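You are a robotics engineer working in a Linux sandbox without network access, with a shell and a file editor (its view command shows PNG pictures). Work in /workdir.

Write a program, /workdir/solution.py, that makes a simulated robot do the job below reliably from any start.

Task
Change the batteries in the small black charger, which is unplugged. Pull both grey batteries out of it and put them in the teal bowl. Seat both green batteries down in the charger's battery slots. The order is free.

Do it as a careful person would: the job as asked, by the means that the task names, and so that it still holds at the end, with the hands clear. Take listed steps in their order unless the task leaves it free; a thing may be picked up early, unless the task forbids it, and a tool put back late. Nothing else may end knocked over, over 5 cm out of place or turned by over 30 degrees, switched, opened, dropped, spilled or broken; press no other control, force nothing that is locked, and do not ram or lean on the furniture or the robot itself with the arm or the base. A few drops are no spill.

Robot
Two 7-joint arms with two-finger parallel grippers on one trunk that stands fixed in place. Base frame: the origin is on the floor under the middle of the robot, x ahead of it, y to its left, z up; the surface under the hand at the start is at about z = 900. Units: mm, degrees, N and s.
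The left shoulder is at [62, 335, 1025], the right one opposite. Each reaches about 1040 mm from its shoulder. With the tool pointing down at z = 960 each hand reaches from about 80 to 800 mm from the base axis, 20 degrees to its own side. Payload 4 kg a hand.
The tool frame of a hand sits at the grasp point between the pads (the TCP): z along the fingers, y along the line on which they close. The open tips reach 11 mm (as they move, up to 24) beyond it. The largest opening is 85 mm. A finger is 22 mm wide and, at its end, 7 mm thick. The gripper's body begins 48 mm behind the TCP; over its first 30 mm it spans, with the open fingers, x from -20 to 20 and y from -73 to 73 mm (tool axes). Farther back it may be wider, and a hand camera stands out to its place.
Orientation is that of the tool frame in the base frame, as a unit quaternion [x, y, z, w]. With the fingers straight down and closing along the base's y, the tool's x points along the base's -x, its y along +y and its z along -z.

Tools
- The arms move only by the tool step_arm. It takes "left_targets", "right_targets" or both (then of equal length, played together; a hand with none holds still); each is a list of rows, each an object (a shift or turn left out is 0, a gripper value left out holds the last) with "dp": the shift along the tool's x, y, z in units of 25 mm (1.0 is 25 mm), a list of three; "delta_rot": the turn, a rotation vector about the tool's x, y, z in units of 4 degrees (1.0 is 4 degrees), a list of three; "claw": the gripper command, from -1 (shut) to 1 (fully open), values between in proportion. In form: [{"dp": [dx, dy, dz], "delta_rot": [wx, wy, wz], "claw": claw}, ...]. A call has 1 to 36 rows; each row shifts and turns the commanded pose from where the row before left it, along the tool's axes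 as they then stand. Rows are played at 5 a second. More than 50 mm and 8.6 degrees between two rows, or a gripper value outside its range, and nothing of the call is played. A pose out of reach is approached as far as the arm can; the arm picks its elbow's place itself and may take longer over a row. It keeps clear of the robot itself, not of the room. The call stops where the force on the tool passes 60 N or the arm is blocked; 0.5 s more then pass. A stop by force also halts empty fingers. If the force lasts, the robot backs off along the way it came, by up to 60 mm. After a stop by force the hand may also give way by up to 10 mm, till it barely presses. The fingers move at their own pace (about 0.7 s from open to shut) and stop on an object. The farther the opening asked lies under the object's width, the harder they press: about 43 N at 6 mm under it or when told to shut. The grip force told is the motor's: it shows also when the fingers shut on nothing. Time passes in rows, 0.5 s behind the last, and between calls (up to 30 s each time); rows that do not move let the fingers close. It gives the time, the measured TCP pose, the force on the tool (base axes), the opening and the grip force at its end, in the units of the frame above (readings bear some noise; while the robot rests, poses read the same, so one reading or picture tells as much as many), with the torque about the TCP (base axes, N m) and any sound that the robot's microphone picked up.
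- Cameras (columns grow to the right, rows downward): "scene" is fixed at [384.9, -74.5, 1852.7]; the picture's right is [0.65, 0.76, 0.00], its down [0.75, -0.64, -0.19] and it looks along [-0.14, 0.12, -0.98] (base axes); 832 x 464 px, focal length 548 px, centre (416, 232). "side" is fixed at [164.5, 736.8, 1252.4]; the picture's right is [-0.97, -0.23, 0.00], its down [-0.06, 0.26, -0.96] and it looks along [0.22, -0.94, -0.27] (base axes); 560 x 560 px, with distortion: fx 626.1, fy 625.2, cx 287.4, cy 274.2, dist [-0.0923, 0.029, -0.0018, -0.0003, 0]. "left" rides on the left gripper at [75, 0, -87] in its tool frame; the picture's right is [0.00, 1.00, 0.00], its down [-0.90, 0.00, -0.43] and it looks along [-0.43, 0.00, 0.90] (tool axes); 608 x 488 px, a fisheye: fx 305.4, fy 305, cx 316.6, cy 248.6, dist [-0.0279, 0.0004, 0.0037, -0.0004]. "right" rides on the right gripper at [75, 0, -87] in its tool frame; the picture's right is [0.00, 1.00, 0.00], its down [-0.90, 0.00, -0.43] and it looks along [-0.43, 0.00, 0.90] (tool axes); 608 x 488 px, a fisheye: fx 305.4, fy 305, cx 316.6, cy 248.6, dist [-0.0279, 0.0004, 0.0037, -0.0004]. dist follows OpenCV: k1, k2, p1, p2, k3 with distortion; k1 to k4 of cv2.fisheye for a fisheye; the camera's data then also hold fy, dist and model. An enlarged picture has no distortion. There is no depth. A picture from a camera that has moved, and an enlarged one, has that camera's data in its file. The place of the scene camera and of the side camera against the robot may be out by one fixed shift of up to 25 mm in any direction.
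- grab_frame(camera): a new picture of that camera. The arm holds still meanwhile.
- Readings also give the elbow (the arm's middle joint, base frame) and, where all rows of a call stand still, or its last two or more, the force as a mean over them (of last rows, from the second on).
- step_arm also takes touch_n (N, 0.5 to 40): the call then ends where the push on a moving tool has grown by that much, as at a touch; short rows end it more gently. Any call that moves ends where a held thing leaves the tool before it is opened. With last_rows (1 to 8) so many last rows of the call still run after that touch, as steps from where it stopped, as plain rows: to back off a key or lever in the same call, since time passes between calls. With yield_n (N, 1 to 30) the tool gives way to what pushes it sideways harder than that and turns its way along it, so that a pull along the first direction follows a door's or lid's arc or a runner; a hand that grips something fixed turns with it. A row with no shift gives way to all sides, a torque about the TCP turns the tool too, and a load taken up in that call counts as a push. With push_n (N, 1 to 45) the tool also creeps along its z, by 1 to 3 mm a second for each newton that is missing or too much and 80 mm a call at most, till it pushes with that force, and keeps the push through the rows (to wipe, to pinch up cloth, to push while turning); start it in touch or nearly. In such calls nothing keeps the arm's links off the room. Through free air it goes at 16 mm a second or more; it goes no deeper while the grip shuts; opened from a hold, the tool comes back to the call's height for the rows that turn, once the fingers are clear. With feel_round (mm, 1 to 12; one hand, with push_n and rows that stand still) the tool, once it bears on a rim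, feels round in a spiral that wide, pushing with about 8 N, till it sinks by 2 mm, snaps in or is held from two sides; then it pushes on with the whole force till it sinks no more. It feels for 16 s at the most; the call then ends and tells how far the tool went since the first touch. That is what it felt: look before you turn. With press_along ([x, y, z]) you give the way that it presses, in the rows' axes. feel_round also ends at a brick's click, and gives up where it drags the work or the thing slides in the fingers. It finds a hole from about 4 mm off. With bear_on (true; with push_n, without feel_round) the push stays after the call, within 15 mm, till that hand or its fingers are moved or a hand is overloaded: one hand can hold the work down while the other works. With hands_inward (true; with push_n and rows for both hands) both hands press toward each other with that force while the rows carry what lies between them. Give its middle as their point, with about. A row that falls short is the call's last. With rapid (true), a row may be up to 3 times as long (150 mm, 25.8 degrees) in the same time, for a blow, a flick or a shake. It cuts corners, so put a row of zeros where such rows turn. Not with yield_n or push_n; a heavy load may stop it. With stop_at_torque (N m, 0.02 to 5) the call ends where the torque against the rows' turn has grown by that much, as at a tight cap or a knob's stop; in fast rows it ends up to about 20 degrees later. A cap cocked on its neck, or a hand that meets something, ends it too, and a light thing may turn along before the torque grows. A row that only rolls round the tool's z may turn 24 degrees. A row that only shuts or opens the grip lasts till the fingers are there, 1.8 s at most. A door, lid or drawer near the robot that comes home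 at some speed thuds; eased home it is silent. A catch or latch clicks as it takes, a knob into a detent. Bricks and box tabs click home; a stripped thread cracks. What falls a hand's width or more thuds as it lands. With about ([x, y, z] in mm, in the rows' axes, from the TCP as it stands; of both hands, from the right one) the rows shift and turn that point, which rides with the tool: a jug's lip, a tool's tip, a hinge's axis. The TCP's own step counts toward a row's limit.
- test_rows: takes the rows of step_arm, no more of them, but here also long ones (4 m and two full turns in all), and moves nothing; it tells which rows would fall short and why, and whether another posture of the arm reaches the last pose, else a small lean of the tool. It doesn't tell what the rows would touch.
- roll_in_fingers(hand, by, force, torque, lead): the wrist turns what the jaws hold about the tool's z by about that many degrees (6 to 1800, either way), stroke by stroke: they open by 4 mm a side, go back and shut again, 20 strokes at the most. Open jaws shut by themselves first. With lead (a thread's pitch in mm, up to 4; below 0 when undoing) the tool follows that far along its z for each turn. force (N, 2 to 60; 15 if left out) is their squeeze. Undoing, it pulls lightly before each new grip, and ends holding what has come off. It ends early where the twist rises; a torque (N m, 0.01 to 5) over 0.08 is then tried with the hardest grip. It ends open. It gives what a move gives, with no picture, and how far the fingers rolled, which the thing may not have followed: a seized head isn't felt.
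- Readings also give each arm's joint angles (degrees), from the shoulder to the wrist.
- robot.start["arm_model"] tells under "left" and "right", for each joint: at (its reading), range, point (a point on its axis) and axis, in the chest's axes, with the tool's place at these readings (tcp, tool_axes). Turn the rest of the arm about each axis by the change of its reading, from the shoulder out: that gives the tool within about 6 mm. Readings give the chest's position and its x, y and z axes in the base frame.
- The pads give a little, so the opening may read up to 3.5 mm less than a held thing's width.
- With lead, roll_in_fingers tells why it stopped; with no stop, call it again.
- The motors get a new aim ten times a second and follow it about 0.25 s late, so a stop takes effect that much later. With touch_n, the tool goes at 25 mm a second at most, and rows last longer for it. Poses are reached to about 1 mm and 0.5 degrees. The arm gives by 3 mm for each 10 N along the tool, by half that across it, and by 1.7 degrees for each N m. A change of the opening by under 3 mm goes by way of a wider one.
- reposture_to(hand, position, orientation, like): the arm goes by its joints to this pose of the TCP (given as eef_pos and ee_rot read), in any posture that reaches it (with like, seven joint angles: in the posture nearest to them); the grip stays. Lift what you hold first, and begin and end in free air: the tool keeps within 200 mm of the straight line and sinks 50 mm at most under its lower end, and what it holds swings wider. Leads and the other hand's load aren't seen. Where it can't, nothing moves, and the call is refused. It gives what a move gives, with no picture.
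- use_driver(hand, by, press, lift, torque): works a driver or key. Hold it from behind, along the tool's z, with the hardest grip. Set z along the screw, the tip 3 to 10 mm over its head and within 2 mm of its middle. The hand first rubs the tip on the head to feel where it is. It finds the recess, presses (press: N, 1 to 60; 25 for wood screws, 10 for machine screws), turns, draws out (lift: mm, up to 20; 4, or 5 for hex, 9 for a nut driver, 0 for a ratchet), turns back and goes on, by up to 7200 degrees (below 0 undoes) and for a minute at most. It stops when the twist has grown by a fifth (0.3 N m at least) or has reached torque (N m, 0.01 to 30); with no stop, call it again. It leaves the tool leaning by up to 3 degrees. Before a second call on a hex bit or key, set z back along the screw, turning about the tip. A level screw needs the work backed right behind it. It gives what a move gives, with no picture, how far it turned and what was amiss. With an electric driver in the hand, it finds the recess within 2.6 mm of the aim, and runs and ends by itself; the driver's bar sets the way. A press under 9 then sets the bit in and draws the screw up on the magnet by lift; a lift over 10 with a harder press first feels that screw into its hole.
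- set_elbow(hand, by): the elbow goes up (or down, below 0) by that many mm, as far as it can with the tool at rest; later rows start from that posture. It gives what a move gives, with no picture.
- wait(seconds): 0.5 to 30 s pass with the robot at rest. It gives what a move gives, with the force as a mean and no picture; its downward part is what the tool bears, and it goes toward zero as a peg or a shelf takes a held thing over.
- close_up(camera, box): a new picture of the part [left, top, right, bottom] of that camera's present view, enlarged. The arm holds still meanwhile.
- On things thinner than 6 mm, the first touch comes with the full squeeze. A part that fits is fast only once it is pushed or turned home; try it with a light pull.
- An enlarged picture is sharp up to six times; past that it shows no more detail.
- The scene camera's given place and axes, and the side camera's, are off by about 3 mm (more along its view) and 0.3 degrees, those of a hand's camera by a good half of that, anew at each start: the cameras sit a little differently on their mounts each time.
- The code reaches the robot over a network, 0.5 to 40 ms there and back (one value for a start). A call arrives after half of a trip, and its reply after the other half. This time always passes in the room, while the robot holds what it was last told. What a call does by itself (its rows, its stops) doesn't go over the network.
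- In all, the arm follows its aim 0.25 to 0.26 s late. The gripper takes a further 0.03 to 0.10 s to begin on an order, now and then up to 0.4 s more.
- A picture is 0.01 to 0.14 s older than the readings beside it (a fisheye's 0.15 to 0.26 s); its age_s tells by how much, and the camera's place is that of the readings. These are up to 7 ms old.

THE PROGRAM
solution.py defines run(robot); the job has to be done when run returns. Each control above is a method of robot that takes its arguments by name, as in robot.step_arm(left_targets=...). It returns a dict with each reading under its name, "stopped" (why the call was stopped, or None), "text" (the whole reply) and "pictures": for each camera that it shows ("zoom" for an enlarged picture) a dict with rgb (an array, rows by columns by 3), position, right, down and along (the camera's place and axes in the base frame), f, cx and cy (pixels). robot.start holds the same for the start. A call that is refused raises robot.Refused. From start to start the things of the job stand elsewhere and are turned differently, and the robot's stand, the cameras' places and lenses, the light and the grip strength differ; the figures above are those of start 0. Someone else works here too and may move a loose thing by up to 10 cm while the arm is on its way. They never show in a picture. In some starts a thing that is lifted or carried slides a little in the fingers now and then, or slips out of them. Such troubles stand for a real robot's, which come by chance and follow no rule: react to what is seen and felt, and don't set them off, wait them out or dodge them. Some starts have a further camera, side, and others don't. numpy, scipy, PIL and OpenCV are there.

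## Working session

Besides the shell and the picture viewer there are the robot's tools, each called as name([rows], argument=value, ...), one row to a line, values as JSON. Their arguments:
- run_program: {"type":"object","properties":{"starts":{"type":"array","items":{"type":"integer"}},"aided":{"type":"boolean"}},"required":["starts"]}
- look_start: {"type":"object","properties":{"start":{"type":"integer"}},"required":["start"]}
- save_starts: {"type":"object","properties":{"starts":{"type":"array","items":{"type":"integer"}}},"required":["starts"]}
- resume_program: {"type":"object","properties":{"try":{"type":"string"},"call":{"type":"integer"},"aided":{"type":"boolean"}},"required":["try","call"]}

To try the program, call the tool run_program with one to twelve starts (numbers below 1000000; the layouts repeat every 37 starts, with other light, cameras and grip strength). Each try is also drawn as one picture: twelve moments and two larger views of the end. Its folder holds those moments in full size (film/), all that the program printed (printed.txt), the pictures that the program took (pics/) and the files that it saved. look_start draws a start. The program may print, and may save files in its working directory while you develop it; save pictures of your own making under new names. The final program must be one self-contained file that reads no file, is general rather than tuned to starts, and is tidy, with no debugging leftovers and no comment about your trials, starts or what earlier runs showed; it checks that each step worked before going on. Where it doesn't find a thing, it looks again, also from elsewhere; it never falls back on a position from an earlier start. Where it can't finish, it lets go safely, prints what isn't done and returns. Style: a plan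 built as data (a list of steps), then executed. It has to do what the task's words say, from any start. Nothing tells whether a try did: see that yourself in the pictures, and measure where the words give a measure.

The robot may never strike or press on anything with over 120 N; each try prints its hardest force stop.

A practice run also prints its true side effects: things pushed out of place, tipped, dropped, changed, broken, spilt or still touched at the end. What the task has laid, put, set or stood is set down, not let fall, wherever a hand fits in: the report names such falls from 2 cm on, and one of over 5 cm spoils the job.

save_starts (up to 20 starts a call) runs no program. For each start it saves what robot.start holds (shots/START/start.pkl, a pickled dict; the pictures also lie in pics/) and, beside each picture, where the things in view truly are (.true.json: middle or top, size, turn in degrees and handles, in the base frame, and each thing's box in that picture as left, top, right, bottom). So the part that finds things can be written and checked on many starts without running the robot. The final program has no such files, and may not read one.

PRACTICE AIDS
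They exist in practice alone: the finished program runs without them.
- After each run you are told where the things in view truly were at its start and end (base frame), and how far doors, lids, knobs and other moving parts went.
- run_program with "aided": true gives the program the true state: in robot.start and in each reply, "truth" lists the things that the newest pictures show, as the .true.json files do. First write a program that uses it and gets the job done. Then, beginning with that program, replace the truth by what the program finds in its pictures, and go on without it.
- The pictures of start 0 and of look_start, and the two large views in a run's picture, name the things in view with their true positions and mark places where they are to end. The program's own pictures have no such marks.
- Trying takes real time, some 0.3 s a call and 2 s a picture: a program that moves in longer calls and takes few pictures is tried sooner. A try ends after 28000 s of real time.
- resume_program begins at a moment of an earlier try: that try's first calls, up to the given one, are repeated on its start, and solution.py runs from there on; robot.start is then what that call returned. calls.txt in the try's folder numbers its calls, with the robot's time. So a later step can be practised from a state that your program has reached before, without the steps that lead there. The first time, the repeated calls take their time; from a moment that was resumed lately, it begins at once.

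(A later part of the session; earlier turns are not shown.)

View /workdir/v/m1.png

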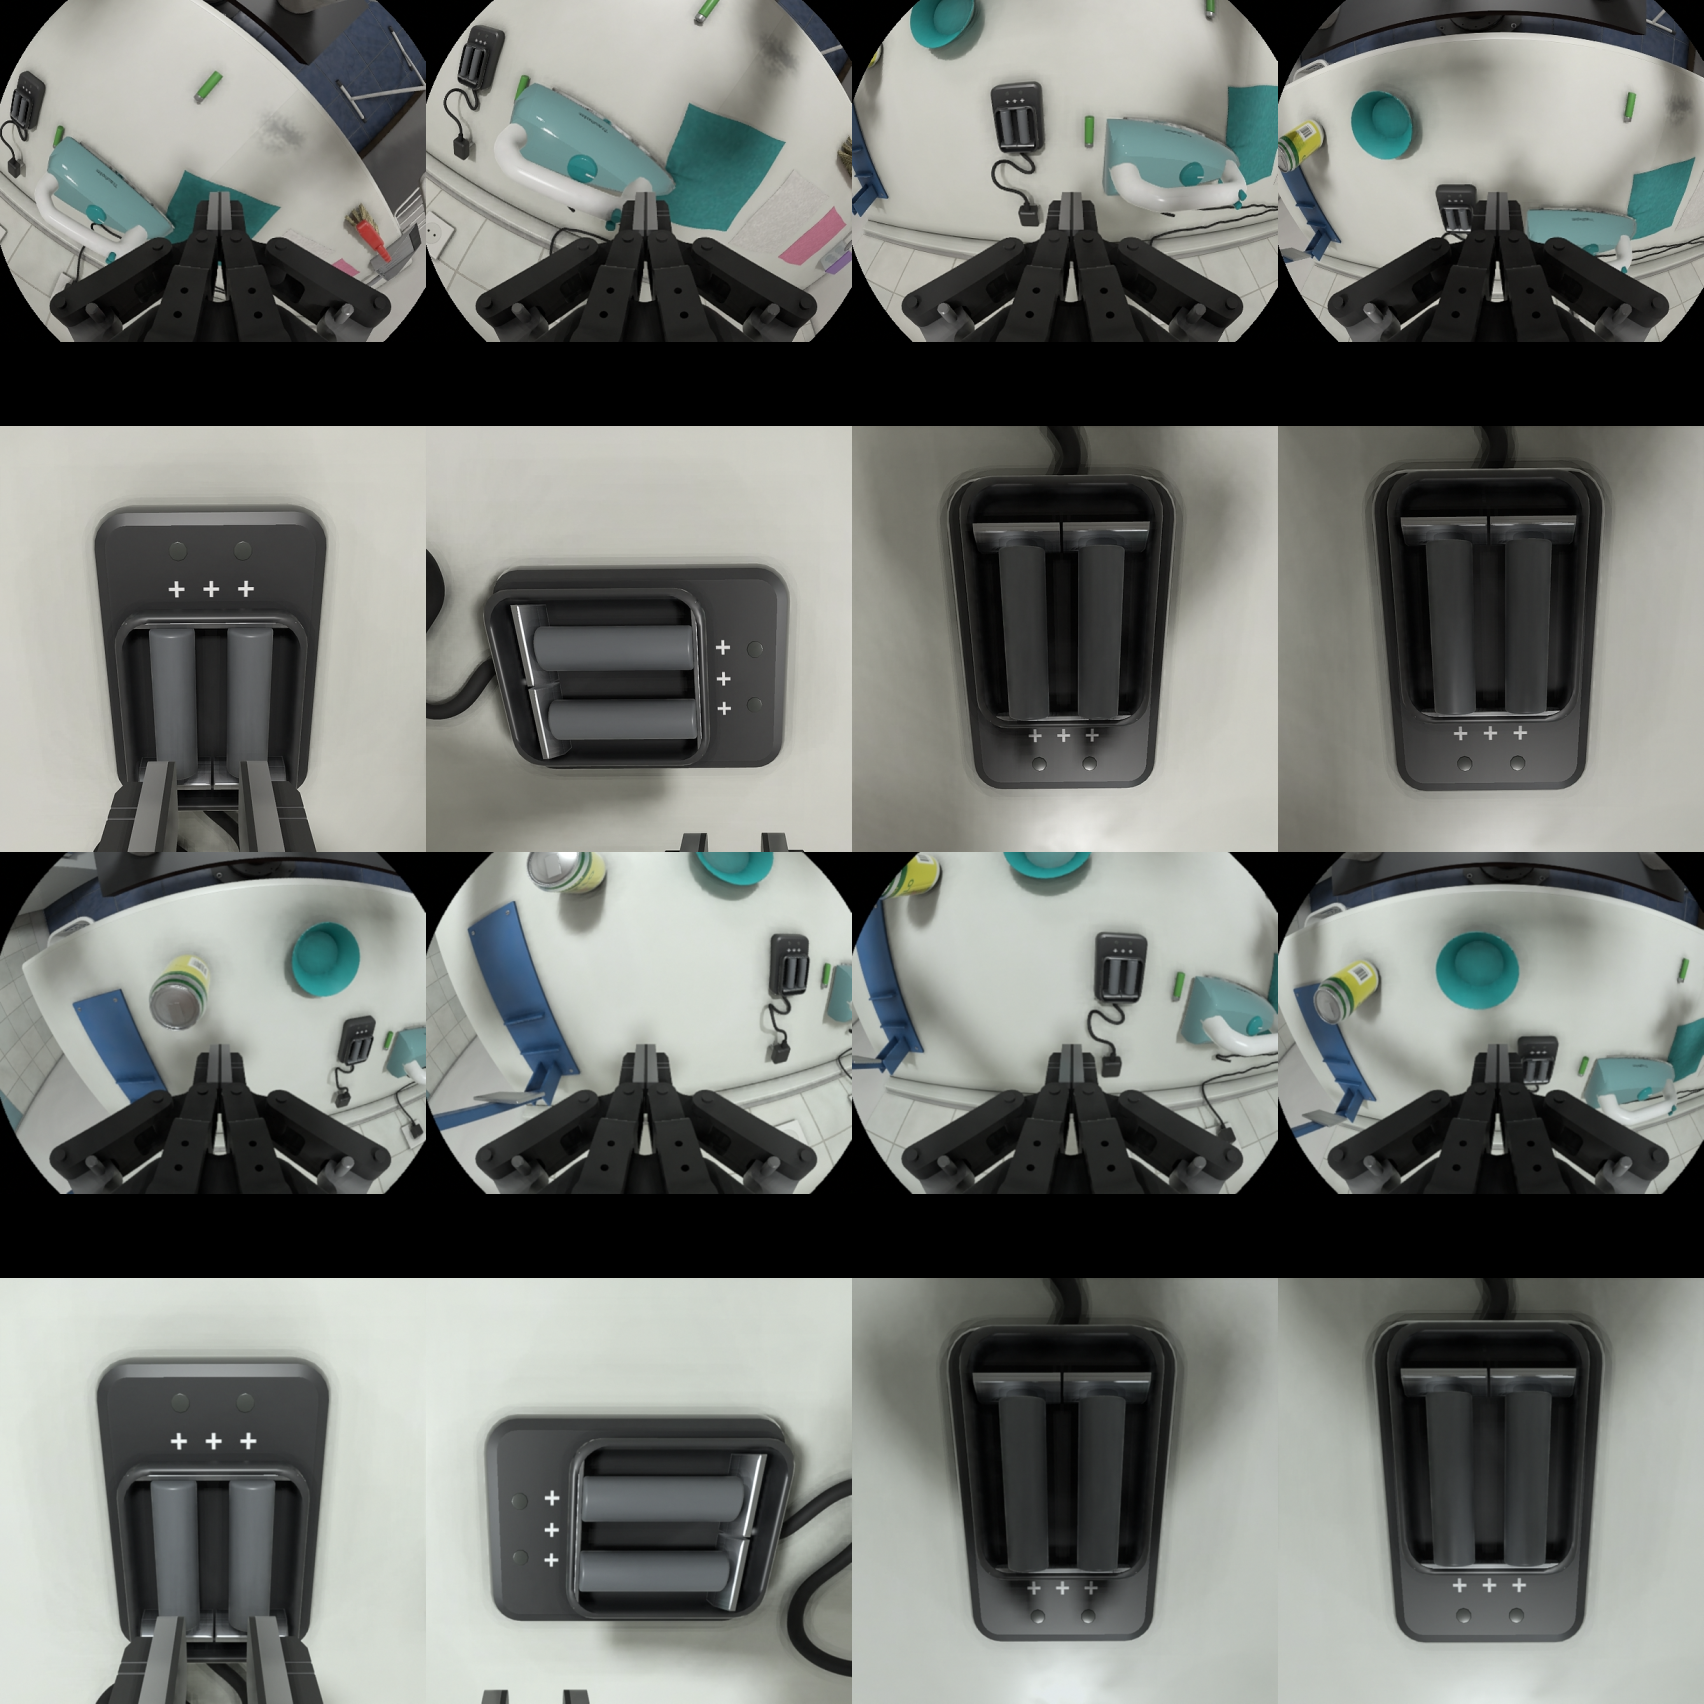

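```bash
cd /workdir && ls -la && cat src/core.py && cat src/dbg.py && cat body.py
```

```text
total 72
drwxr-xr-x  8 agent agent  4096 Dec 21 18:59 .
drwxr-xr-x 22 root  root   4096 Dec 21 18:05 ..
-rw-r--r--  1 agent agent   936 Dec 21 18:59 body.py
-rw-r--r--  1 agent agent  3454 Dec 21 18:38 lib0.py
-rw-r--r--  1 agent agent   745 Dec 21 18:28 mont.py
drwxr-xr-x  2 agent agent  4096 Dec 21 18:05 pics
-rw-r--r--  1 agent agent   392 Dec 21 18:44 pp.sh
drwxr-xr-x 13 agent agent  4096 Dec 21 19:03 runs
drwxr-xr-x 39 agent agent  4096 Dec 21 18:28 shots
-rw-r--r--  1 agent agent 14190 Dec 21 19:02 solution.py
drwxr-xr-x  2 agent agent  4096 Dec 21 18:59 src
drwxr-xr-x  3 agent agent  4096 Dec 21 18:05 start0
-rw-r--r--  1 agent agent   781 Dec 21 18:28 summ.py
-rw-r--r--  1 agent agent   361 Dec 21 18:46 t1.py
drwxr-xr-x  2 agent agent  4096 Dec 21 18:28 v
"""Change the batteries in the small black charger.

The hand cameras find the things. The job is a list of steps; each step is tried, checked
and, if need be, tried again. Lengths are in mm, angles in degrees, forces in N.
"""
import itertools
from collections import namedtuple

import cv2
import numpy as np
from scipy import ndimage
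from scipy.optimize import least_squares
from scipy.spatial.transform import Rotation

# The robot
UP = np.array([0.0, 0.0, 1.0])
FINGERS_DOWN = np.diag([-1.0, 1.0, -1.0])
SHOULDER = {"left": np.array([62.0, 335.0, 1025.0]), "right": np.array([62.0, -335.0, 1025.0])}
OUTWARD = {"left": 1.0, "right": -1.0}
WRIST_BACK = 310.0       # from the TCP back to the wrist joint
WRIST_REACH = 716.0      # from the shoulder to the wrist, with the elbow still bent
TIP = 24.0               # how far nearly shut fingertips reach beyond the TCP
FULL_OPENING = 85.0
LENS_AT = np.array([75.0, 0.0, -87.0])

TABLE_Z = 900.0

Pose = namedtuple("Pose", "p R")


class Setback(Exception):
    """A try at a step did not work; the step may be tried again."""


# ---------------------------------------------------------------- geometry

def turn(axis, degrees):
    return Rotation.from_rotvec(np.radians(degrees) * np.asarray(axis, float)).as_matrix()


def heading(degrees):
    return np.array([np.cos(np.radians(degrees)), np.sin(np.radians(degrees)), 0.0])


def bearing(vector):
    return float(np.degrees(np.arctan2(vector[1], vector[0])))


def wrap(degrees):
    return (degrees + 180.0) % 360.0 - 180.0


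def unit(vector):
    return vector / max(np.linalg.norm(vector), 1e-9)


def angle_between(R1, R2):
    return float(np.degrees(Rotation.from_matrix(R1.T @ R2).magnitude()))


def attitude(yaw, pitch=0.0, roll=0.0):
    """Fingers down with the camera behind `yaw`; pitch tips the hand's top toward `yaw`, roll to its right."""
    return turn(UP, yaw) @ turn([1, 0, 0], roll) @ turn([0, 1, 0], pitch) @ FINGERS_DOWN


def yaw_and_lean(R):
    """Split an attitude into a turn about the vertical and a lean (a level rotation vector)."""
    axis = np.cross(UP, -R[:, 2])
    lean = unit(axis) * np.arctan2(np.linalg.norm(axis), -R[2, 2])
    upright = Rotation.from_rotvec(-lean).as_matrix() @ R
    return bearing(-upright[:, 0]), lean


def raised(pose, height):
    return Pose(pose.p + height * UP, pose.R)


def swung(pose, pivot, axis, degrees):
    Q = turn(axis, degrees)
    return Pose(pivot + Q @ (pose.p - pivot), Q @ pose.R)


# ---------------------------------------------------------------- cameras

class View:
    """One picture with the camera that took it."""

    def __init__(self, picture, tool, mount):
        self.picture, self.tool = picture, tool
        self.rgb = picture.get("rgb")
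        self.position, self.axes = self.mounted(mount)

    def mounted(self, mount):
        """The camera's place and axes, given how it sits off its stated mount (shift and turn, tool axes)."""
        axes = np.column_stack([self.picture[name] for name in ("right", "down", "along")])
        return (self.picture["position"] + self.tool.R @ mount[:3],
                Rotation.from_rotvec(self.tool.R @ np.radians(mount[3:])).as_matrix() @ axes)

    def project(self, points):
        c = self.picture
        x, y, z = np.moveaxis((np.asarray(points) - self.position) @ self.axes, -1, 0)
        if c.get("model") == "fisheye":
            r = np.hypot(x, y) + 1e-9
            theta = np.minimum(np.arctan2(r, z), 1.45)
            scale = theta * np.polyval([*c["dist"][::-1], 1.0], theta ** 2) / r
        else:
            scale = 1.0 / np.maximum(z, 1e-3)
        return np.stack([c["cx"] + c["f"] * x * scale - 0.5, c["cy"] + c.get("fy", c["f"]) * y * scale - 0.5], -1)

    def sample(self, image, points):
        """What `image`, laid over this picture, shows at a 2-D array of points in space."""
        where = self.project(points).astype(np.float32)
        return cv2.remap(image, where[..., 0], where[..., 1], cv2.INTER_LINEAR)


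class Grid:
    """Square cells on a level plane; rows run along x, columns along y."""

    def __init__(self, low, high, cell):
        self.low, self.cell = np.asarray(low, float)[:2], cell
        self.shape = tuple(np.ceil((np.asarray(high, float)[:2] - self.low) / cell).astype(int))

    @classmethod
    def around(cls, centre, half, cell):
        return cls(centre[:2] - half, centre[:2] + half, cell)

    def points(self, z):
        rows, columns = np.indices(self.shape)
        return np.stack([self.low[0] + rows * self.cell, self.low[1] + columns * self.cell,
                         np.full(self.shape, float(z))], -1)

    def place(self, cells):
        return self.low + np.asarray(cells, float) * self.cell

    def index(self, points):
        cells = np.rint((np.asarray(points)[..., :2] - self.low) / self.cell).astype(int)
        cells = np.clip(cells, 0, np.array(self.shape) - 1)
        return cells[..., 0], cells[..., 1]

    def disc(self, diameter):
        size = int(diameter / self.cell) | 1
        return cv2.getStructuringElement(cv2.MORPH_ELLIPSE, (size, size))


# ---------------------------------------------------------------- one arm

class Hand:
    def __init__(self, robot, side):
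        self.robot, self.side = robot, side
        self.mount = np.zeros(6)
        self.read(robot.start)
        self.aim = self.pose
        lens = robot.start["pictures"][side]
        self.lens = {key: lens[key] for key in ("f", "fy", "cx", "cy", "dist", "model") if key in lens}
        self.lens_axes = {name: self.pose.R.T @ lens[name] for name in ("right", "down", "along")}
        self.picture_size = np.array(lens["rgb"].shape[1::-1])

    def read(self, reply):
        self.pose = Pose(np.array(reply[self.side + "_eef_pos"], float),
                         Rotation.from_quat(reply[self.side + "_ee_rot"]).as_matrix())
        self.force = np.array(reply[self.side + "_force"], float)
        self.width = reply[self.side + "_width"]
        self.last_joint = reply[self.side + "_joint angles"][6]

    # Reach

    def wrist_offset(self, pose):
        return pose.p - WRIST_BACK * pose.R[:, 2] - SHOULDER[self.side]

    def middle_yaw(self, pose):
        """The yaw at which the wrist's last joint stands in the middle of its range."""
        return bearing(self.wrist_offset(pose)) + 180.0 * OUTWARD[self.side]

    def can_reach(self, pose):
        twist = wrap(yaw_and_lean(pose.R)[0] - self.middle_yaw(pose))
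        return np.linalg.norm(self.wrist_offset(pose)) <= WRIST_REACH and abs(twist) <= 163.0

    def leaned_to_reach(self, pose):
        """The same place, with the hand's top leaning toward the shoulder as far as the reach asks."""
        axis = unit(np.cross(UP, SHOULDER[self.side] - pose.p))
        for degrees in np.arange(0.0, 50.0, 0.5):
            leaned = swung(pose, pose.p, axis, degrees)
            if np.linalg.norm(self.wrist_offset(leaned)) <= WRIST_REACH + 1.0:
                break
        return leaned

    # Moving

    def route(self, goals, stride):
        """Poses a row apart from the present aim through the goals, turning the way the wrist allows."""
        start = self.aim
        yaw, lean = yaw_and_lean(start.R)
        expected = self.middle_yaw(start) - OUTWARD[self.side] * self.last_joint
        yaw = expected + wrap(yaw - expected)
        poses = []
        for goal in goals:
            goal_yaw, goal_lean = yaw_and_lean(goal.R)
            near = yaw if abs(wrap(goal_yaw - yaw)) < 3.0 else self.middle_yaw(goal)
            goal_yaw = near + wrap(goal_yaw - near)
            turning = np.hypot(goal_yaw - yaw, np.degrees(np.linalg.norm(goal_lean - lean)))
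            count = int(max(np.linalg.norm(goal.p - start.p) / stride, turning / min(stride, 7.5))) + 1
            for share in np.arange(1, count + 1) / count:
                R = Rotation.from_rotvec(lean + share * (goal_lean - lean)).as_matrix()
                poses.append(self.leaned_to_reach(Pose(start.p + share * (goal.p - start.p),
                                                       R @ attitude(yaw + share * (goal_yaw - yaw)))))
            start, yaw, lean = goal, goal_yaw, goal_lean
        return poses

    def rows_through(self, poses):
        rows, last = [], self.aim
        for pose in poses:
            rotation = Rotation.from_matrix(last.R.T @ pose.R).as_rotvec()
            parts = int(np.degrees(np.linalg.norm(rotation)) / 8.4) + 1
            for part in range(parts):
                R = last.R @ Rotation.from_rotvec(rotation * part / parts).as_matrix()
                rows.append({"dp": (R.T @ (pose.p - last.p) / parts / 25.0).tolist(),
                             "delta_rot": (np.degrees(rotation) / parts / 4.0).tolist()})
            last = pose
        return rows

    def play(self, rows, **options):
        """Play the rows; tell why they were stopped, if they were."""
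        for first in range(0, len(rows), 36):
            reply = self.robot.step_arm(**{self.side + "_targets": rows[first:first + 36]}, **options)
            self.read(reply)
            if reply["stopped"]:
                return reply["stopped"]
            if "out of reach" in reply["text"]:
                return "out of reach"
        return None

    def move(self, *goals, stride=40.0, opening=None, rest=0, touch=None):
        """Go through the goals. With `touch` (N), stop at a touch and tell whether there was one."""
        poses = self.route(goals, stride)
        rows = self.rows_through(poses) + [{} for _ in range(rest)]
        if opening is not None:
            rows[0]["claw"] = 2.0 * opening / FULL_OPENING - 1.0
        stop = self.play(rows, **({"touch_n": touch} if touch else {}))
        touched = bool(touch and stop and "as much as was asked" in stop)
        astray = np.linalg.norm(self.pose.p - poses[-1].p) > 12.0 or angle_between(self.pose.R, poses[-1].R) > 3.0
        self.aim = self.pose if stop or astray else poses[-1]
        if not touched and (stop or astray):
            raise Setback(f"the {self.side} hand did not arrive ({stop})")
        return touched

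    def settle(self, goal, within=0.35):
        """Work off the small error with which the arm reaches a pose."""
        for _ in range(4):
            error = goal.p - self.pose.p
            if np.abs(error[:2]).max() < within and abs(error[2]) < 2.0 * within:
                break
            self.move(Pose(self.aim.p + 0.8 * error, goal.R), rest=1)

    def grip(self, opening):
        self.move(self.aim, opening=opening, rest=3)

    # Looking

    def look(self):
        picture = self.robot.grab_frame(camera=self.side)["pictures"][self.side]
        return View(picture, self.pose, self.mount)

    def look_closely(self, point, radius):
        """An enlarged picture of what lies within `radius` of the point."""
        camera = {name: self.pose.R @ axis for name, axis in self.lens_axes.items()}
        view = View({**self.lens, **camera, "position": self.pose.p + self.pose.R @ LENS_AT}, self.pose, self.mount)
        half = min(self.lens["f"] * np.arctan(radius / np.linalg.norm(point - view.position)), 190.0)
        middle = np.clip(view.project(point), half, self.picture_size - half)
        box = [int(v) for v in (*(middle - half), *(middle + half))]
        picture = self.robot.close_up(camera=self.side, box=box)["pictures"]["zoom"]
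        return View(picture, self.pose, self.mount)

# ---- development aids
import pickle
SHOTS=[]
_LOG=open('log.txt','w')
def print(*a): _LOG.write(' '.join(str(x) for x in a)+'\n');_LOG.flush()
def keep(tag,view):
    SHOTS.append((tag,view.picture,tuple(view.tool)));pickle.dump(SHOTS,open('shots.pkl','wb'))
class Spy:
    def __init__(s,robot,verbose=True):
        s.r=robot;s.start=robot.start;s.Refused=robot.Refused;s.truth=robot.start.get('truth') or [];s.verbose=verbose;s.n=0;s.seen=set()
    def __getattr__(s,name):
        def call(**k):
            d=getattr(s.r,name)(**k);s.n+=1
            if d.get('truth'): s.truth=d['truth']
            s.last=d
            if s.verbose and name=='step_arm':
                side='left' if 'left_targets' in k else 'right'
                R=Rotation.from_quat(d[side+'_ee_rot']).as_matrix();y,l=yaw_and_lean(R)
                extra=[x for x in d['text'].split('\n') if 'sound' in x or 'reach' in x or 'heard' in x]
                st=d['stopped'];st='TOUCH' if st and 'as much as' in st else (st or '')
                print(f"  #{s.n} t{d['time_s']} {side[0]} n{len(k[side+'_targets'])} {d[side+'_eef_pos']} yaw{y:.1f} lean{np.round(np.degrees(l[:2]),1)} F{d[side+'_force']} w{d[side+'_width']} {st} {extra or ''}",s.brief())
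            return d
        return call
    def brief(s):
        ab={'spent battery':'sp','rechargeable battery':'gr','battery charger':'ch','teal baby bowl':'bw'}
        cur=set()
        for t in s.truth:
            if t['name'] in ab: cur.add(f"{ab[t['name']]}{tuple(int(v) for v in t['centre'])}y{t['yaw']:.0f}t{t['tilt']}".replace(' ',''))
            elif 'spring' in t['name']: cur.add(f"S{t['name'][16]}{abs(t['now'])}")
        new=sorted(cur-s.seen);s.seen=cur
        return '| '+' '.join(new) if new else ''
    def T(s,name): return [t for t in s.truth if t['name']==name]
def run(robot):
    robot=Spy(robot)
    H={s:Hand(robot,s) for s in('left','right')}
    c=np.array(robot.T('battery charger')[0]['centre'])
    park=lambda h:h.move(Pose(np.array([270,290*OUTWARD[h.side],1130.]),attitude(35*OUTWARD[h.side])))
    park(H['right'])
    for side,spots in(('left',[(340,360,40),(500,330,30),(520,110,0),(340,110,0)]),('right',[(340,-220,-10),(500,-210,-10),(520,-40,0),(340,-40,0)])):
        h=H[side]
        for x,y,yaw in spots:
            h.move(Pose(np.array([x,y,1130.]),attitude(yaw,-8)),opening=0,rest=2);keep('survey_'+side,h.look())
        m=c+[-32,0,5]
        h.move(Pose(c+[-20,0,170],attitude(0)))
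        for yaw,dz in((0,75),(90,75),(180,75),(180,110)):
            R=attitude(yaw*OUTWARD[side])
            h.move(Pose(m+[0,0,dz]-R@[45,0,0]+([15,0,0] if yaw==180 else 0),R),opening=16,rest=2);keep('marks_'+side,h.look_closely(m+[25,0,0],65))
        h.move(raised(h.aim,70));park(h)
```

```bash
cd /workdir && cat summ.py mont.py && cat lib0.py && ls runs runs/* | head -120
```

```text
import json,glob,pickle,sys
import numpy as np
def things(s):
    T={}
    for f in glob.glob(f'shots/{s}/pics/*.true.json'):
        for t in json.load(open(f))['things']:
            c=tuple(t.get('centre',t.get('top')))
            T[(t['name'],c)]=t
    return T
if __name__=='__main__':
  for s in range(37):
    d=pickle.load(open(f'shots/{s}/start.pkl','rb'))
    T=things(s)
    print('==',s,list(d['pictures']),d['left_eef_pos'],d['left_ee_rot'],d['right_eef_pos'],d['right_ee_rot'])
    oth=[]
    for (n,c),t in sorted(T.items()):
        if n in('spent battery','rechargeable battery','battery charger','battery charger bay') or 'bowl' in n:
            print('   ',n,c,t.get('size'),t.get('yaw'),t.get('tilt'))
        else: oth.append(n)
    print('    others:',oth)
import pickle,sys,cv2,numpy as np
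def load(s): return pickle.load(open(f'shots/{s}/start.pkl','rb'))
def mont(ims,cols,scale=1.0):
    ims=[cv2.resize(i,None,fx=scale,fy=scale,interpolation=cv2.INTER_AREA) if scale!=1 else i for i in ims]
    h=max(i.shape[0] for i in ims);w=max(i.shape[1] for i in ims)
    rows=(len(ims)+cols-1)//cols
    o=np.zeros((rows*h,cols*w,3),np.uint8)
    for k,i in enumerate(ims): o[k//cols*h:k//cols*h+i.shape[0],k%cols*w:k%cols*w+i.shape[1]]=i
    return o
def save(n,rgb): cv2.imwrite(n,rgb[...,::-1])
if __name__=='__main__':
    save('v/m1.png',mont([load(s)['pictures']['scene']['rgb'] for s in range(1,13)],3,0.7))
    save('v/m2.png',mont([load(s)['pictures']['left']['rgb'] for s in range(1,13)],4,0.75))
import numpy as np, cv2, pickle
from scipy.spatial.transform import Rotation as Rot
DOWN=np.diag([-1.,1.,-1.])
def Rz(a): return Rot.from_euler('z',a,degrees=True).as_matrix()
def Ry(a): return Rot.from_euler('y',a,degrees=True).as_matrix()
def Rx(a): return Rot.from_euler('x',a,degrees=True).as_matrix()
class Arm:
    def __init__(s,robot,side):
        s.r=robot;s.side=side;s.take(robot.start);s.p=s.mp.copy();s.R=s.mR.copy()
    def take(s,d):
        s.d=d;s.mp=np.array(d[s.side+'_eef_pos'],float);s.mR=Rot.from_quat(d[s.side+'_ee_rot']).as_matrix()
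        s.f=np.array(d[s.side+'_force']);s.w=d[s.side+'_width'];s.tq=np.array(d[s.side+'_torque'])
    def rows(s,p,R,step,turn=8,claw=None):
        n=max(1,int(np.ceil(np.linalg.norm(p-s.p)/step)),int(np.ceil(np.degrees(Rot.from_matrix(s.R.T@R).magnitude())/turn)))
        rv=Rot.from_matrix(s.R.T@R).as_rotvec()/n; dp=(p-s.p)/n; Rc=s.R.copy(); out=[]
        for i in range(n):
            row={'dp':list(map(float,Rc.T@dp/25)),'delta_rot':list(map(float,np.degrees(rv)/4))}
            if claw is not None: row['claw']=claw
            out.append(row);Rc=Rc@Rot.from_rotvec(rv).as_matrix()
        return out
    def go(s,p=None,R=None,step=40,claw=None,still=0,tag='',**k):
        p=s.p if p is None else np.array(p,float);R=s.R if R is None else R
        rows=s.rows(p,R,step,claw=claw)+[{} for _ in range(still)]
        for i in range(0,len(rows),36):
            d=s.r.step_arm(**{s.side+'_targets':rows[i:i+36]},**k);s.take(d)
            if d['stopped']: break
        if d['stopped']: s.p=s.mp.copy();s.R=s.mR.copy()
        else: s.p=p.copy();s.R=R.copy()
        print(tag,s.side,'t',d['time_s'],'cmd',np.round(p,1),'at',s.mp,'rot',np.round(np.degrees(Rot.from_matrix(s.mR@R.T).as_rotvec()),1),'F',s.f,'T',s.tq,'w',s.w,'g',d[s.side+'_grasp_force'],'stop',d['stopped'],d.get('sound',''))
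        return d
def claw(w): return float(np.clip(w/85*2-1,-1,1))
def tr(d,name): return [t for t in d['truth'] if t['name']==name] if isinstance(d['truth'],list) else [t for t in d['truth']['things'] if t['name']==name]
def fine(A,p,R=None,n=2,tol=0.3,tag='fine'):
    p=np.array(p,float)
    for i in range(n):
        e=p-A.mp
        if np.abs(e).max()<tol: break
        A.go(A.p+e,tag=tag)
def show(d,names=('spent battery','rechargeable battery','battery charger','battery charger left contact spring','battery charger right contact spring')):
    print('   TRUTH',[(t['name'][-20:],t['centre'],t.get('yaw',t.get('now')),t.get('tilt')) for t in d['truth'] if t['name'] in names])
def proj(c,P):
    v=np.atleast_2d(P)-c['position'];x=v@c['right'];y=v@c['down'];z=v@c['along']
    if c.get('model')=='fisheye':
        r=np.hypot(x,y)+1e-9;t=np.arctan2(r,z);k=c['dist'];td=t*(1+k[0]*t**2+k[1]*t**4+k[2]*t**6+k[3]*t**8)
        return np.c_[c['cx']+c['f']*td*x/r,c['cy']+c['fy']*td*y/r]
    return np.c_[c['cx']+c['f']*x/z,c['cy']+c['f']*y/z]
def zoom(A,P,half):
    c0=A.r.start['pictures'][A.side]
    c=dict(c0,position=A.mp+A.mR@[75,0,-87],right=A.mR@[0,1,0],down=A.mR@[-.9024,0,-.4308],along=A.mR@[-.4308,0,.9024])
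    u,v=proj(c,np.array(P,float))[0]
    return A.r.close_up(camera=A.side,box=[int(u-half),int(v-half),int(u+half),int(v+half)])
def pivot(A,pt,ang,n=1,dz=0,**k):
    pt=np.array(pt,float);Q=Ry(ang)
    return A.go(pt+Q@(A.p-pt)+[0,0,dz],Q@A.R,**k)
NM=('spent battery','battery charger','battery charger left contact spring','battery charger right contact spring')
runs:
003_start0
004_start0
005_start0
006_start0
007_start1
007_start10
007_start18
007_start3
007_start33
007_start7
008_start7

runs/003_start0:
calls.txt
film
film.png
pics
printed.txt
solution.py

runs/004_start0:
calls.txt
film
film.png
pics
printed.txt
solution.py

runs/005_start0:
calls.txt
film
film.png
pics
printed.txt
solution.py

runs/006_start0:
calls.txt
film
film.png
pics
printed.txt
solution.py

runs/007_start1:
calls.txt
film
film.png
pics
printed.txt
solution.py

runs/007_start10:
calls.txt
film
film.png
pics
printed.txt
solution.py

runs/007_start18:
calls.txt
film
film.png
pics
printed.txt
solution.py

runs/007_start3:
calls.txt
film
film.png
pics
printed.txt
solution.py

runs/007_start33:
calls.txt
film
film.png
pics
printed.txt
solution.py

runs/007_start7:
calls.txt
film
film.png
pics
printed.txt
solution.py

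runs/008_start7:
calls.txt
film
film.png
log.txt
pics
printed.txt
shots.pkl
solution.py
```

View /workdir/start0/pics/000_scene.png

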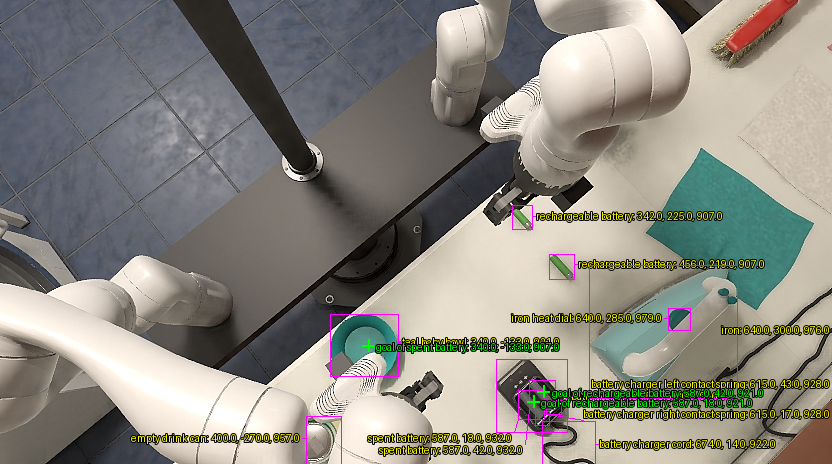

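```bash
cd /workdir && cat runs/006_start0/solution.py | tail -60; cat runs/006_start0/printed.txt | cut -c1-260 | tail -50; ls runs/005_start0/pics runs/006_start0/pics; cat runs/008_start7/log.txt | cut -c1-200
```

```text
        A.go(A.p+e,tag=tag)
def show(d,names=('spent battery','rechargeable battery','battery charger','battery charger left contact spring','battery charger right contact spring')):
    print('   TRUTH',[(t['name'][-20:],t['centre'],t.get('yaw',t.get('now')),t.get('tilt')) for t in d['truth'] if t['name'] in names])
def proj(c,P):
    v=np.atleast_2d(P)-c['position'];x=v@c['right'];y=v@c['down'];z=v@c['along']
    if c.get('model')=='fisheye':
        r=np.hypot(x,y)+1e-9;t=np.arctan2(r,z);k=c['dist'];td=t*(1+k[0]*t**2+k[1]*t**4+k[2]*t**6+k[3]*t**8)
        return np.c_[c['cx']+c['f']*td*x/r,c['cy']+c['fy']*td*y/r]
    return np.c_[c['cx']+c['f']*x/z,c['cy']+c['f']*y/z]
def zoom(A,P,half):
    c0=A.r.start['pictures'][A.side]
    c=dict(c0,position=A.mp+A.mR@[75,0,-87],right=A.mR@[0,1,0],down=A.mR@[-.9024,0,-.4308],along=A.mR@[-.4308,0,.9024])
    u,v=proj(c,np.array(P,float))[0]
    return A.r.close_up(camera=A.side,box=[int(u-half),int(v-half),int(u+half),int(v+half)])
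def pivot(A,pt,ang,n=1,dz=0,**k):
    pt=np.array(pt,float);Q=Ry(ang)
    return A.go(pt+Q@(A.p-pt)+[0,0,dz],Q@A.R,**k)
NM=('spent battery','battery charger','battery charger left contact spring','battery charger right contact spring')
def run(robot):
    L=Arm(robot,'left');A=Arm(robot,'right')
    L.go([310,150,1050],claw=claw(22),still=3)
    robot.close_up(camera='side',box=[150,40,450,400])
    L.go(R=Rz(90)@DOWN);robot.close_up(camera='side',box=[150,40,450,400]);robot.close_up(camera='side',box=[230,270,350,390])
    L.go(claw=1,still=3);robot.close_up(camera='side',box=[150,40,450,400])
    L.go([300,300,1100],Rz(30)@DOWN)
    A.go([587,18,1020],claw=claw(15))
    for y in (18,42):
        A.go([587,y,968],Ry(-5)@DOWN,claw=claw(15));fine(A,[587-2,y,968],n=2)
        d=A.go(A.p+[0,0,-19],touch_n=6,step=2,tag='down',still=2);show(d,NM)
        d=A.go(claw=-1,still=3,tag='grip');show(d,NM)
        d=A.go(A.p+[0,0,-1],tag='sink',still=3);show(d,NM)
        pt=np.array([587-25,y,925.])
        for i in range(2):
            d=pivot(A,pt,-5,still=2,tag='pivot');show(d,NM)
        d=A.go(A.p+[0,0,40]);show(d,NM)
        A.go([340,-133+(y-30),1020],Ry(-5)@DOWN)
        A.go([340,-133+(y-30),950])
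        d=A.go(A.p+[0,0,-25],touch_n=3,step=2,tag='bowl');show(d,NM)
        d=A.go(claw=claw(18),still=3)
        d=A.go(A.p+[0,0,80]);show(d,NM)
        if y==18: A.go([587,30,1020])
    A.go([300,-280,1120],Rz(-30)@DOWN)
    G=('rechargeable battery',)+NM[1:]
    L.go([456,219,1000],DOWN,claw=claw(30));L.go([456,219,945]);fine(L,[456,219,945]);d=L.go(L.p+[0,0,-19],step=5,still=2)
    d=L.go(claw=-1,still=3,tag='grip');show(d,G)
    L.go([456,219,1000]);L.go([500,100,1000]);L.go([500,100,1000],Rz(90)@DOWN);L.go([588,18,1000],Rz(180)@DOWN)
    zoom(L,[587,30,935],110)
    L.go([589,18,965]);fine(L,[589,18,965]);d=zoom(L,[587,30,935],110);show(d,G)
    print('RESUME')
    for i in range(11):
        d=L.go(L.p+[0,0,-1.5],still=3,tag='ins');show(d,G)
    d=zoom(L,[587,30,935],110)
    d=L.go(claw=claw(16.5),still=3);show(d,G)
    d=L.go(L.p+[0,0,25],still=3);show(d,G)
    d=zoom(L,[587,30,935],110)
    L.go([587,42,975],claw=-1,still=3);d=L.go([587,42,940],touch_n=4,step=2,tag='floor')
    L.go([587,42,975]);L.go([587,18,975]);d=L.go([587,18,940],touch_n=10,step=2,tag='top');show(d,G)
    L.go([587,18,1000])
    d=L.go([760,-60,1000]);print(d['text'])
    d=L.go(L.p+[-100,0,0]);print(d['text'])
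 left t 93.4 cmd [587.  42. 975.] at [586.8  41.2 976.7] rot [ 0.1 -0.5  0.2] F [0.  0.8 0.4] T [0.02 0.03 0.01] w 0.0 g 32.3 stop None 
floor left t 97.4 cmd [587.  42. 940.] at [585.7  42.5 947.9] rot [ 0.1 -0.3  0.2] F [ 0.1 -0.1  1.4] T [ 0.    0.01 -0.02] w 0.0 g 32.5 stop stopped in row 17 (left hand): the force on the tool changed by as much as was asked; the commanded pose now lies on t
 left t 98.1 cmd [587.  42. 975.] at [588.4  40.9 974.9] rot [-0.1 -0.1 -0. ] F [-0.2  0.7 -0.2] T [0.03 0.03 0.01] w 0.0 g 32.6 stop None 
 left t 98.9 cmd [587.  18. 975.] at [588.3  18.  975.6] rot [0.1 0.  0. ] F [ 0.2 -1.2  0.2] T [-0.02  0.03  0.  ] w 0.0 g 32.5 stop None 
top left t 101.0 cmd [587.  18. 940.] at [588.1  17.4 969.6] rot [ 0.  -0.1 -0. ] F [-0.4 -0.2  0.3] T [-0.02 -0.01 -0.02] w 0.0 g 32.7 stop stopped in row 8 (left hand): the force on the tool changed by as much as was asked; the commanded pose now lies on the
   TRUTH [('rechargeable battery', [342.0, 225.0, 907.0], 90.0, 0), ('rechargeable battery', [590.0, 19.0, 936.0], -95.0, 21), ('right contact spring', [612.0, 15.0, 928.0], -0.0, None), (' left contact spring', [611.0, 41.0, 928.0], -0.0, None), ('battery cha
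 left t 101.8 cmd [ 587.   18. 1000.] at [586.8  18.7 999.5] rot [0. 0. 0.] F [-1.1  0.3 -1. ] T [-0.02 -0.05 -0.03] w 0.0 g 32.4 stop None 
 left t 103.4 cmd [ 760.  -60. 1000.] at [649.   -9.2 998.7] rot [-0.2  0.2 -0. ] F [-0.8  0.  -0.2] T [-0.02 -0.04 -0.06] w 0.0 g 32.9 stop None 
time_s: 103.4
left_eef_pos: [649.0, -9.2, 998.7]
left_ee_rot: [1.0, 0.002, 0.002, 0.001]
left_force: [-0.8, 0.0, -0.2]
left_torque: [-0.02, -0.04, -0.06]
left_width: 0.0
left_grasp_force: 32.9
left_joint angles: [30.8, 65.9, 39.3, 2.4, -38.7, 112.0, -29.3]
left_elbow: [395.4, 137.1, 1192.8]
left hand out of reach, approached as far as the arm can: row 2 (row 2: joint 4 at its end (1 is at the shoulder); short by 8.0 mm and 0.0 degrees)
right_eef_pos: [302.1, -280.3, 1122.8]
right_ee_rot: [0.26, 0.966, -0.001, -0.001]
right_force: [1.2, -0.5, -0.1]
right_torque: [-0.01, -0.04, 0.0]
right_width: 18.5
right_grasp_force: 0.1
right_joint angles: [-4.3, -9.0, -12.5, 100.2, -2.0, 88.7, 141.8]
right_elbow: [-9.4, -332.1, 1437.7]
left joints allow a turn about the tool's z of: [200.0, -140.0]
chest position: [0.2, -0.1, 1024.7]
chest axes: [[1.0, 0.0, 0.0], [0.0, 1.0, 0.0], [0.0, 0.0, 1.0]]
 left t 105.2 cmd [ 660.  -60. 1000.] at [548.6  -7.8 997. ] rot [-0.3  0.1 -0. ] F [ 0.1 -0.7 -0.1] T [0.04 0.02 0.02] w 0.0 g 32.8 stop None 
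time_s: 105.2
left_eef_pos: [548.6, -7.8, 997.0]
left_ee_rot: [1.0, 0.002, 0.003, 0.002]
left_force: [0.1, -0.7, -0.1]
left_torque: [0.04, 0.02, 0.02]
left_width: 0.0
left_grasp_force: 32.8
left_joint angles: [52.2, 45.1, 42.8, 55.5, -28.9, 88.0, -18.3]
left_elbow: [252.4, 95.2, 1318.9]
right_eef_pos: [302.3, -280.3, 1122.7]
right_ee_rot: [0.26, 0.965, 0.0, -0.002]
right_force: [0.1, 0.0, -0.6]
right_torque: [-0.02, 0.02, 0.04]
right_width: 18.5
right_grasp_force: 0.2
right_joint angles: [-4.3, -8.9, -12.5, 100.2, -2.0, 88.8, 141.8]
right_elbow: [-9.4, -332.1, 1437.7]
left joints allow a turn about the tool's z of: [210.0, -170.0]
chest position: [0.2, -0.1, 1024.7]
chest axes: [[1.0, 0.0, 0.0], [0.0, 1.0, 0.0], [0.0, 0.0, 1.0]]
runs/005_start0/pics:
000_left.json
000_left.png
000_right.json
000_right.png
000_scene.json
000_scene.png
000_side.json
000_side.png
003_zoom.json
003_zoom.png
008_zoom.json
008_zoom.png
018_zoom.json
018_zoom.png
021_zoom.json
021_zoom.png
031_zoom.json
031_zoom.png
048_zoom.json
048_zoom.png
051_zoom.json
051_zoom.png
060_zoom.json
060_zoom.png
075_zoom.json
075_zoom.png
077_zoom.json
077_zoom.png
080_zoom.json
080_zoom.png
083_zoom.json
083_zoom.png
086_zoom.json
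086_zoom.png
087_zoom.json
087_zoom.png

runs/006_start0/pics:
000_left.json
000_left.png
000_right.json
000_right.png
000_scene.json
000_scene.png
000_side.json
000_side.png
002_zoom.json
002_zoom.png
005_zoom.json
005_zoom.png
006_zoom.json
006_zoom.png
008_zoom.json
008_zoom.png
062_zoom.json
062_zoom.png
067_zoom.json
067_zoom.png
081_zoom.json
081_zoom.png
085_zoom.json
085_zoom.png
  #1 t2.0 r n6 [268.0, -291.9, 1130.4] yaw-35.0 lean[ 0.2 -0.2] F[0.1, 0.5, -0.5] w85.0   | Sl0.9 Sr0.9 bw(347,-69,921)y128t0 ch(530,30,916)y-90t0 gr(324,322,907)y90t0 gr(558,136,907)y90t0 sp(537,18,9
  #2 t4.2 l n8 [338.4, 357.0, 1128.5] yaw39.8 lean[ 5.  -6.1] F[-0.9, 0.3, -0.3] w0.0   
  #4 t6.2 l n7 [497.6, 328.5, 1129.1] yaw30.3 lean[ 4.1 -7.1] F[-1.0, -0.7, 0.0] w0.0   | Sr0.9
  #6 t8.4 l n8 [520.2, 110.8, 1132.8] yaw-0.0 lean[ 0.  -7.8] F[-0.3, -0.6, 0.4] w0.0   
  #8 t10.4 l n7 [341.1, 108.4, 1130.7] yaw-0.0 lean[ 0.  -7.8] F[0.4, -0.2, 0.0] w0.0   
  #10 t12.0 l n5 [511.0, 27.6, 1088.3] yaw0.0 lean[0.1 0.2] F[-0.8, 0.4, 0.4] w0.0   
  #11 t13.6 l n5 [543.3, 29.0, 997.6] yaw-0.0 lean[ 0. -0.] F[0.5, 0.4, 0.5] w16.0   
  #13 t17.0 l n14 [497.8, 75.1, 995.6] yaw89.9 lean[-0.2 -0.1] F[0.1, 0.0, 0.6] w16.0   
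  #15 t20.6 l n15 [468.5, 30.3, 996.4] yaw179.9 lean[-0.2 -0.2] F[-0.2, -0.3, -0.5] w16.0   
  #17 t21.9 l n3 [469.3, 31.0, 1030.7] yaw179.8 lean[-0.2 -0.2] F[0.6, -0.5, 0.3] w16.0   
  #19 t23.0 l n2 [468.2, 30.2, 1100.5] yaw-180.0 lean[ 0.1 -0. ] F[0.4, 0.4, -0.4] w16.0   
  #20 t27.6 l n20 [271.3, 288.8, 1129.8] yaw34.6 lean[-0.1 -0. ] F[-0.2, -0.4, 0.0] w16.0   
  #21 t29.3 r n6 [337.9, -219.8, 1129.9] yaw-10.0 lean[-1.5 -7.8] F[0.1, -0.1, 1.1] w0.1   
  #23 t31.3 r n7 [500.4, -209.0, 1132.4] yaw-10.0 lean[-1.5 -7.8] F[-0.1, 1.3, 0.0] w0.1   
  #25 t33.4 r n7 [519.7, -40.2, 1133.1] yaw-0.2 lean[-0.  -8.1] F[0.9, 0.2, -0.3] w0.1   
  #27 t35.4 r n7 [338.9, -40.6, 1131.1] yaw-0.2 lean[-0.  -8.1] F[0.0, -1.0, -0.1] w0.1   
  #29 t37.0 r n5 [514.3, 30.3, 1084.3] yaw0.0 lean[-0.2  0.2] F[-0.7, 0.7, 0.6] w0.1   
  #30 t38.6 r n5 [545.0, 31.3, 996.3] yaw-0.0 lean[-0.1 -0. ] F[-0.3, 0.0, -0.4] w16.3   
  #32 t42.2 r n15 [496.6, -15.6, 997.0] yaw-89.8 lean[0.1 0.1] F[-0.7, -0.6, 0.2] w16.3   
  #34 t45.9 r n15 [467.6, 30.7, 996.0] yaw-179.9 lean[-0.2 -0. ] F[0.0, 0.2, 0.3] w16.3   
  #36 t47.1 r n3 [468.9, 29.9, 1032.4] yaw-179.9 lean[-0.1 -0.1] F[-0.4, -1.0, -0.1] w16.3   
  #38 t48.2 r n2 [469.1, 28.7, 1099.0] yaw-179.9 lean[-0.2 -0. ] F[0.0, -0.4, 0.1] w16.3   
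  #39 t52.8 r n20 [272.1, -291.5, 1129.7] yaw-34.6 lean[ 0.4 -0.2] F[-0.3, 0.6, -0.3] w16.3   
```

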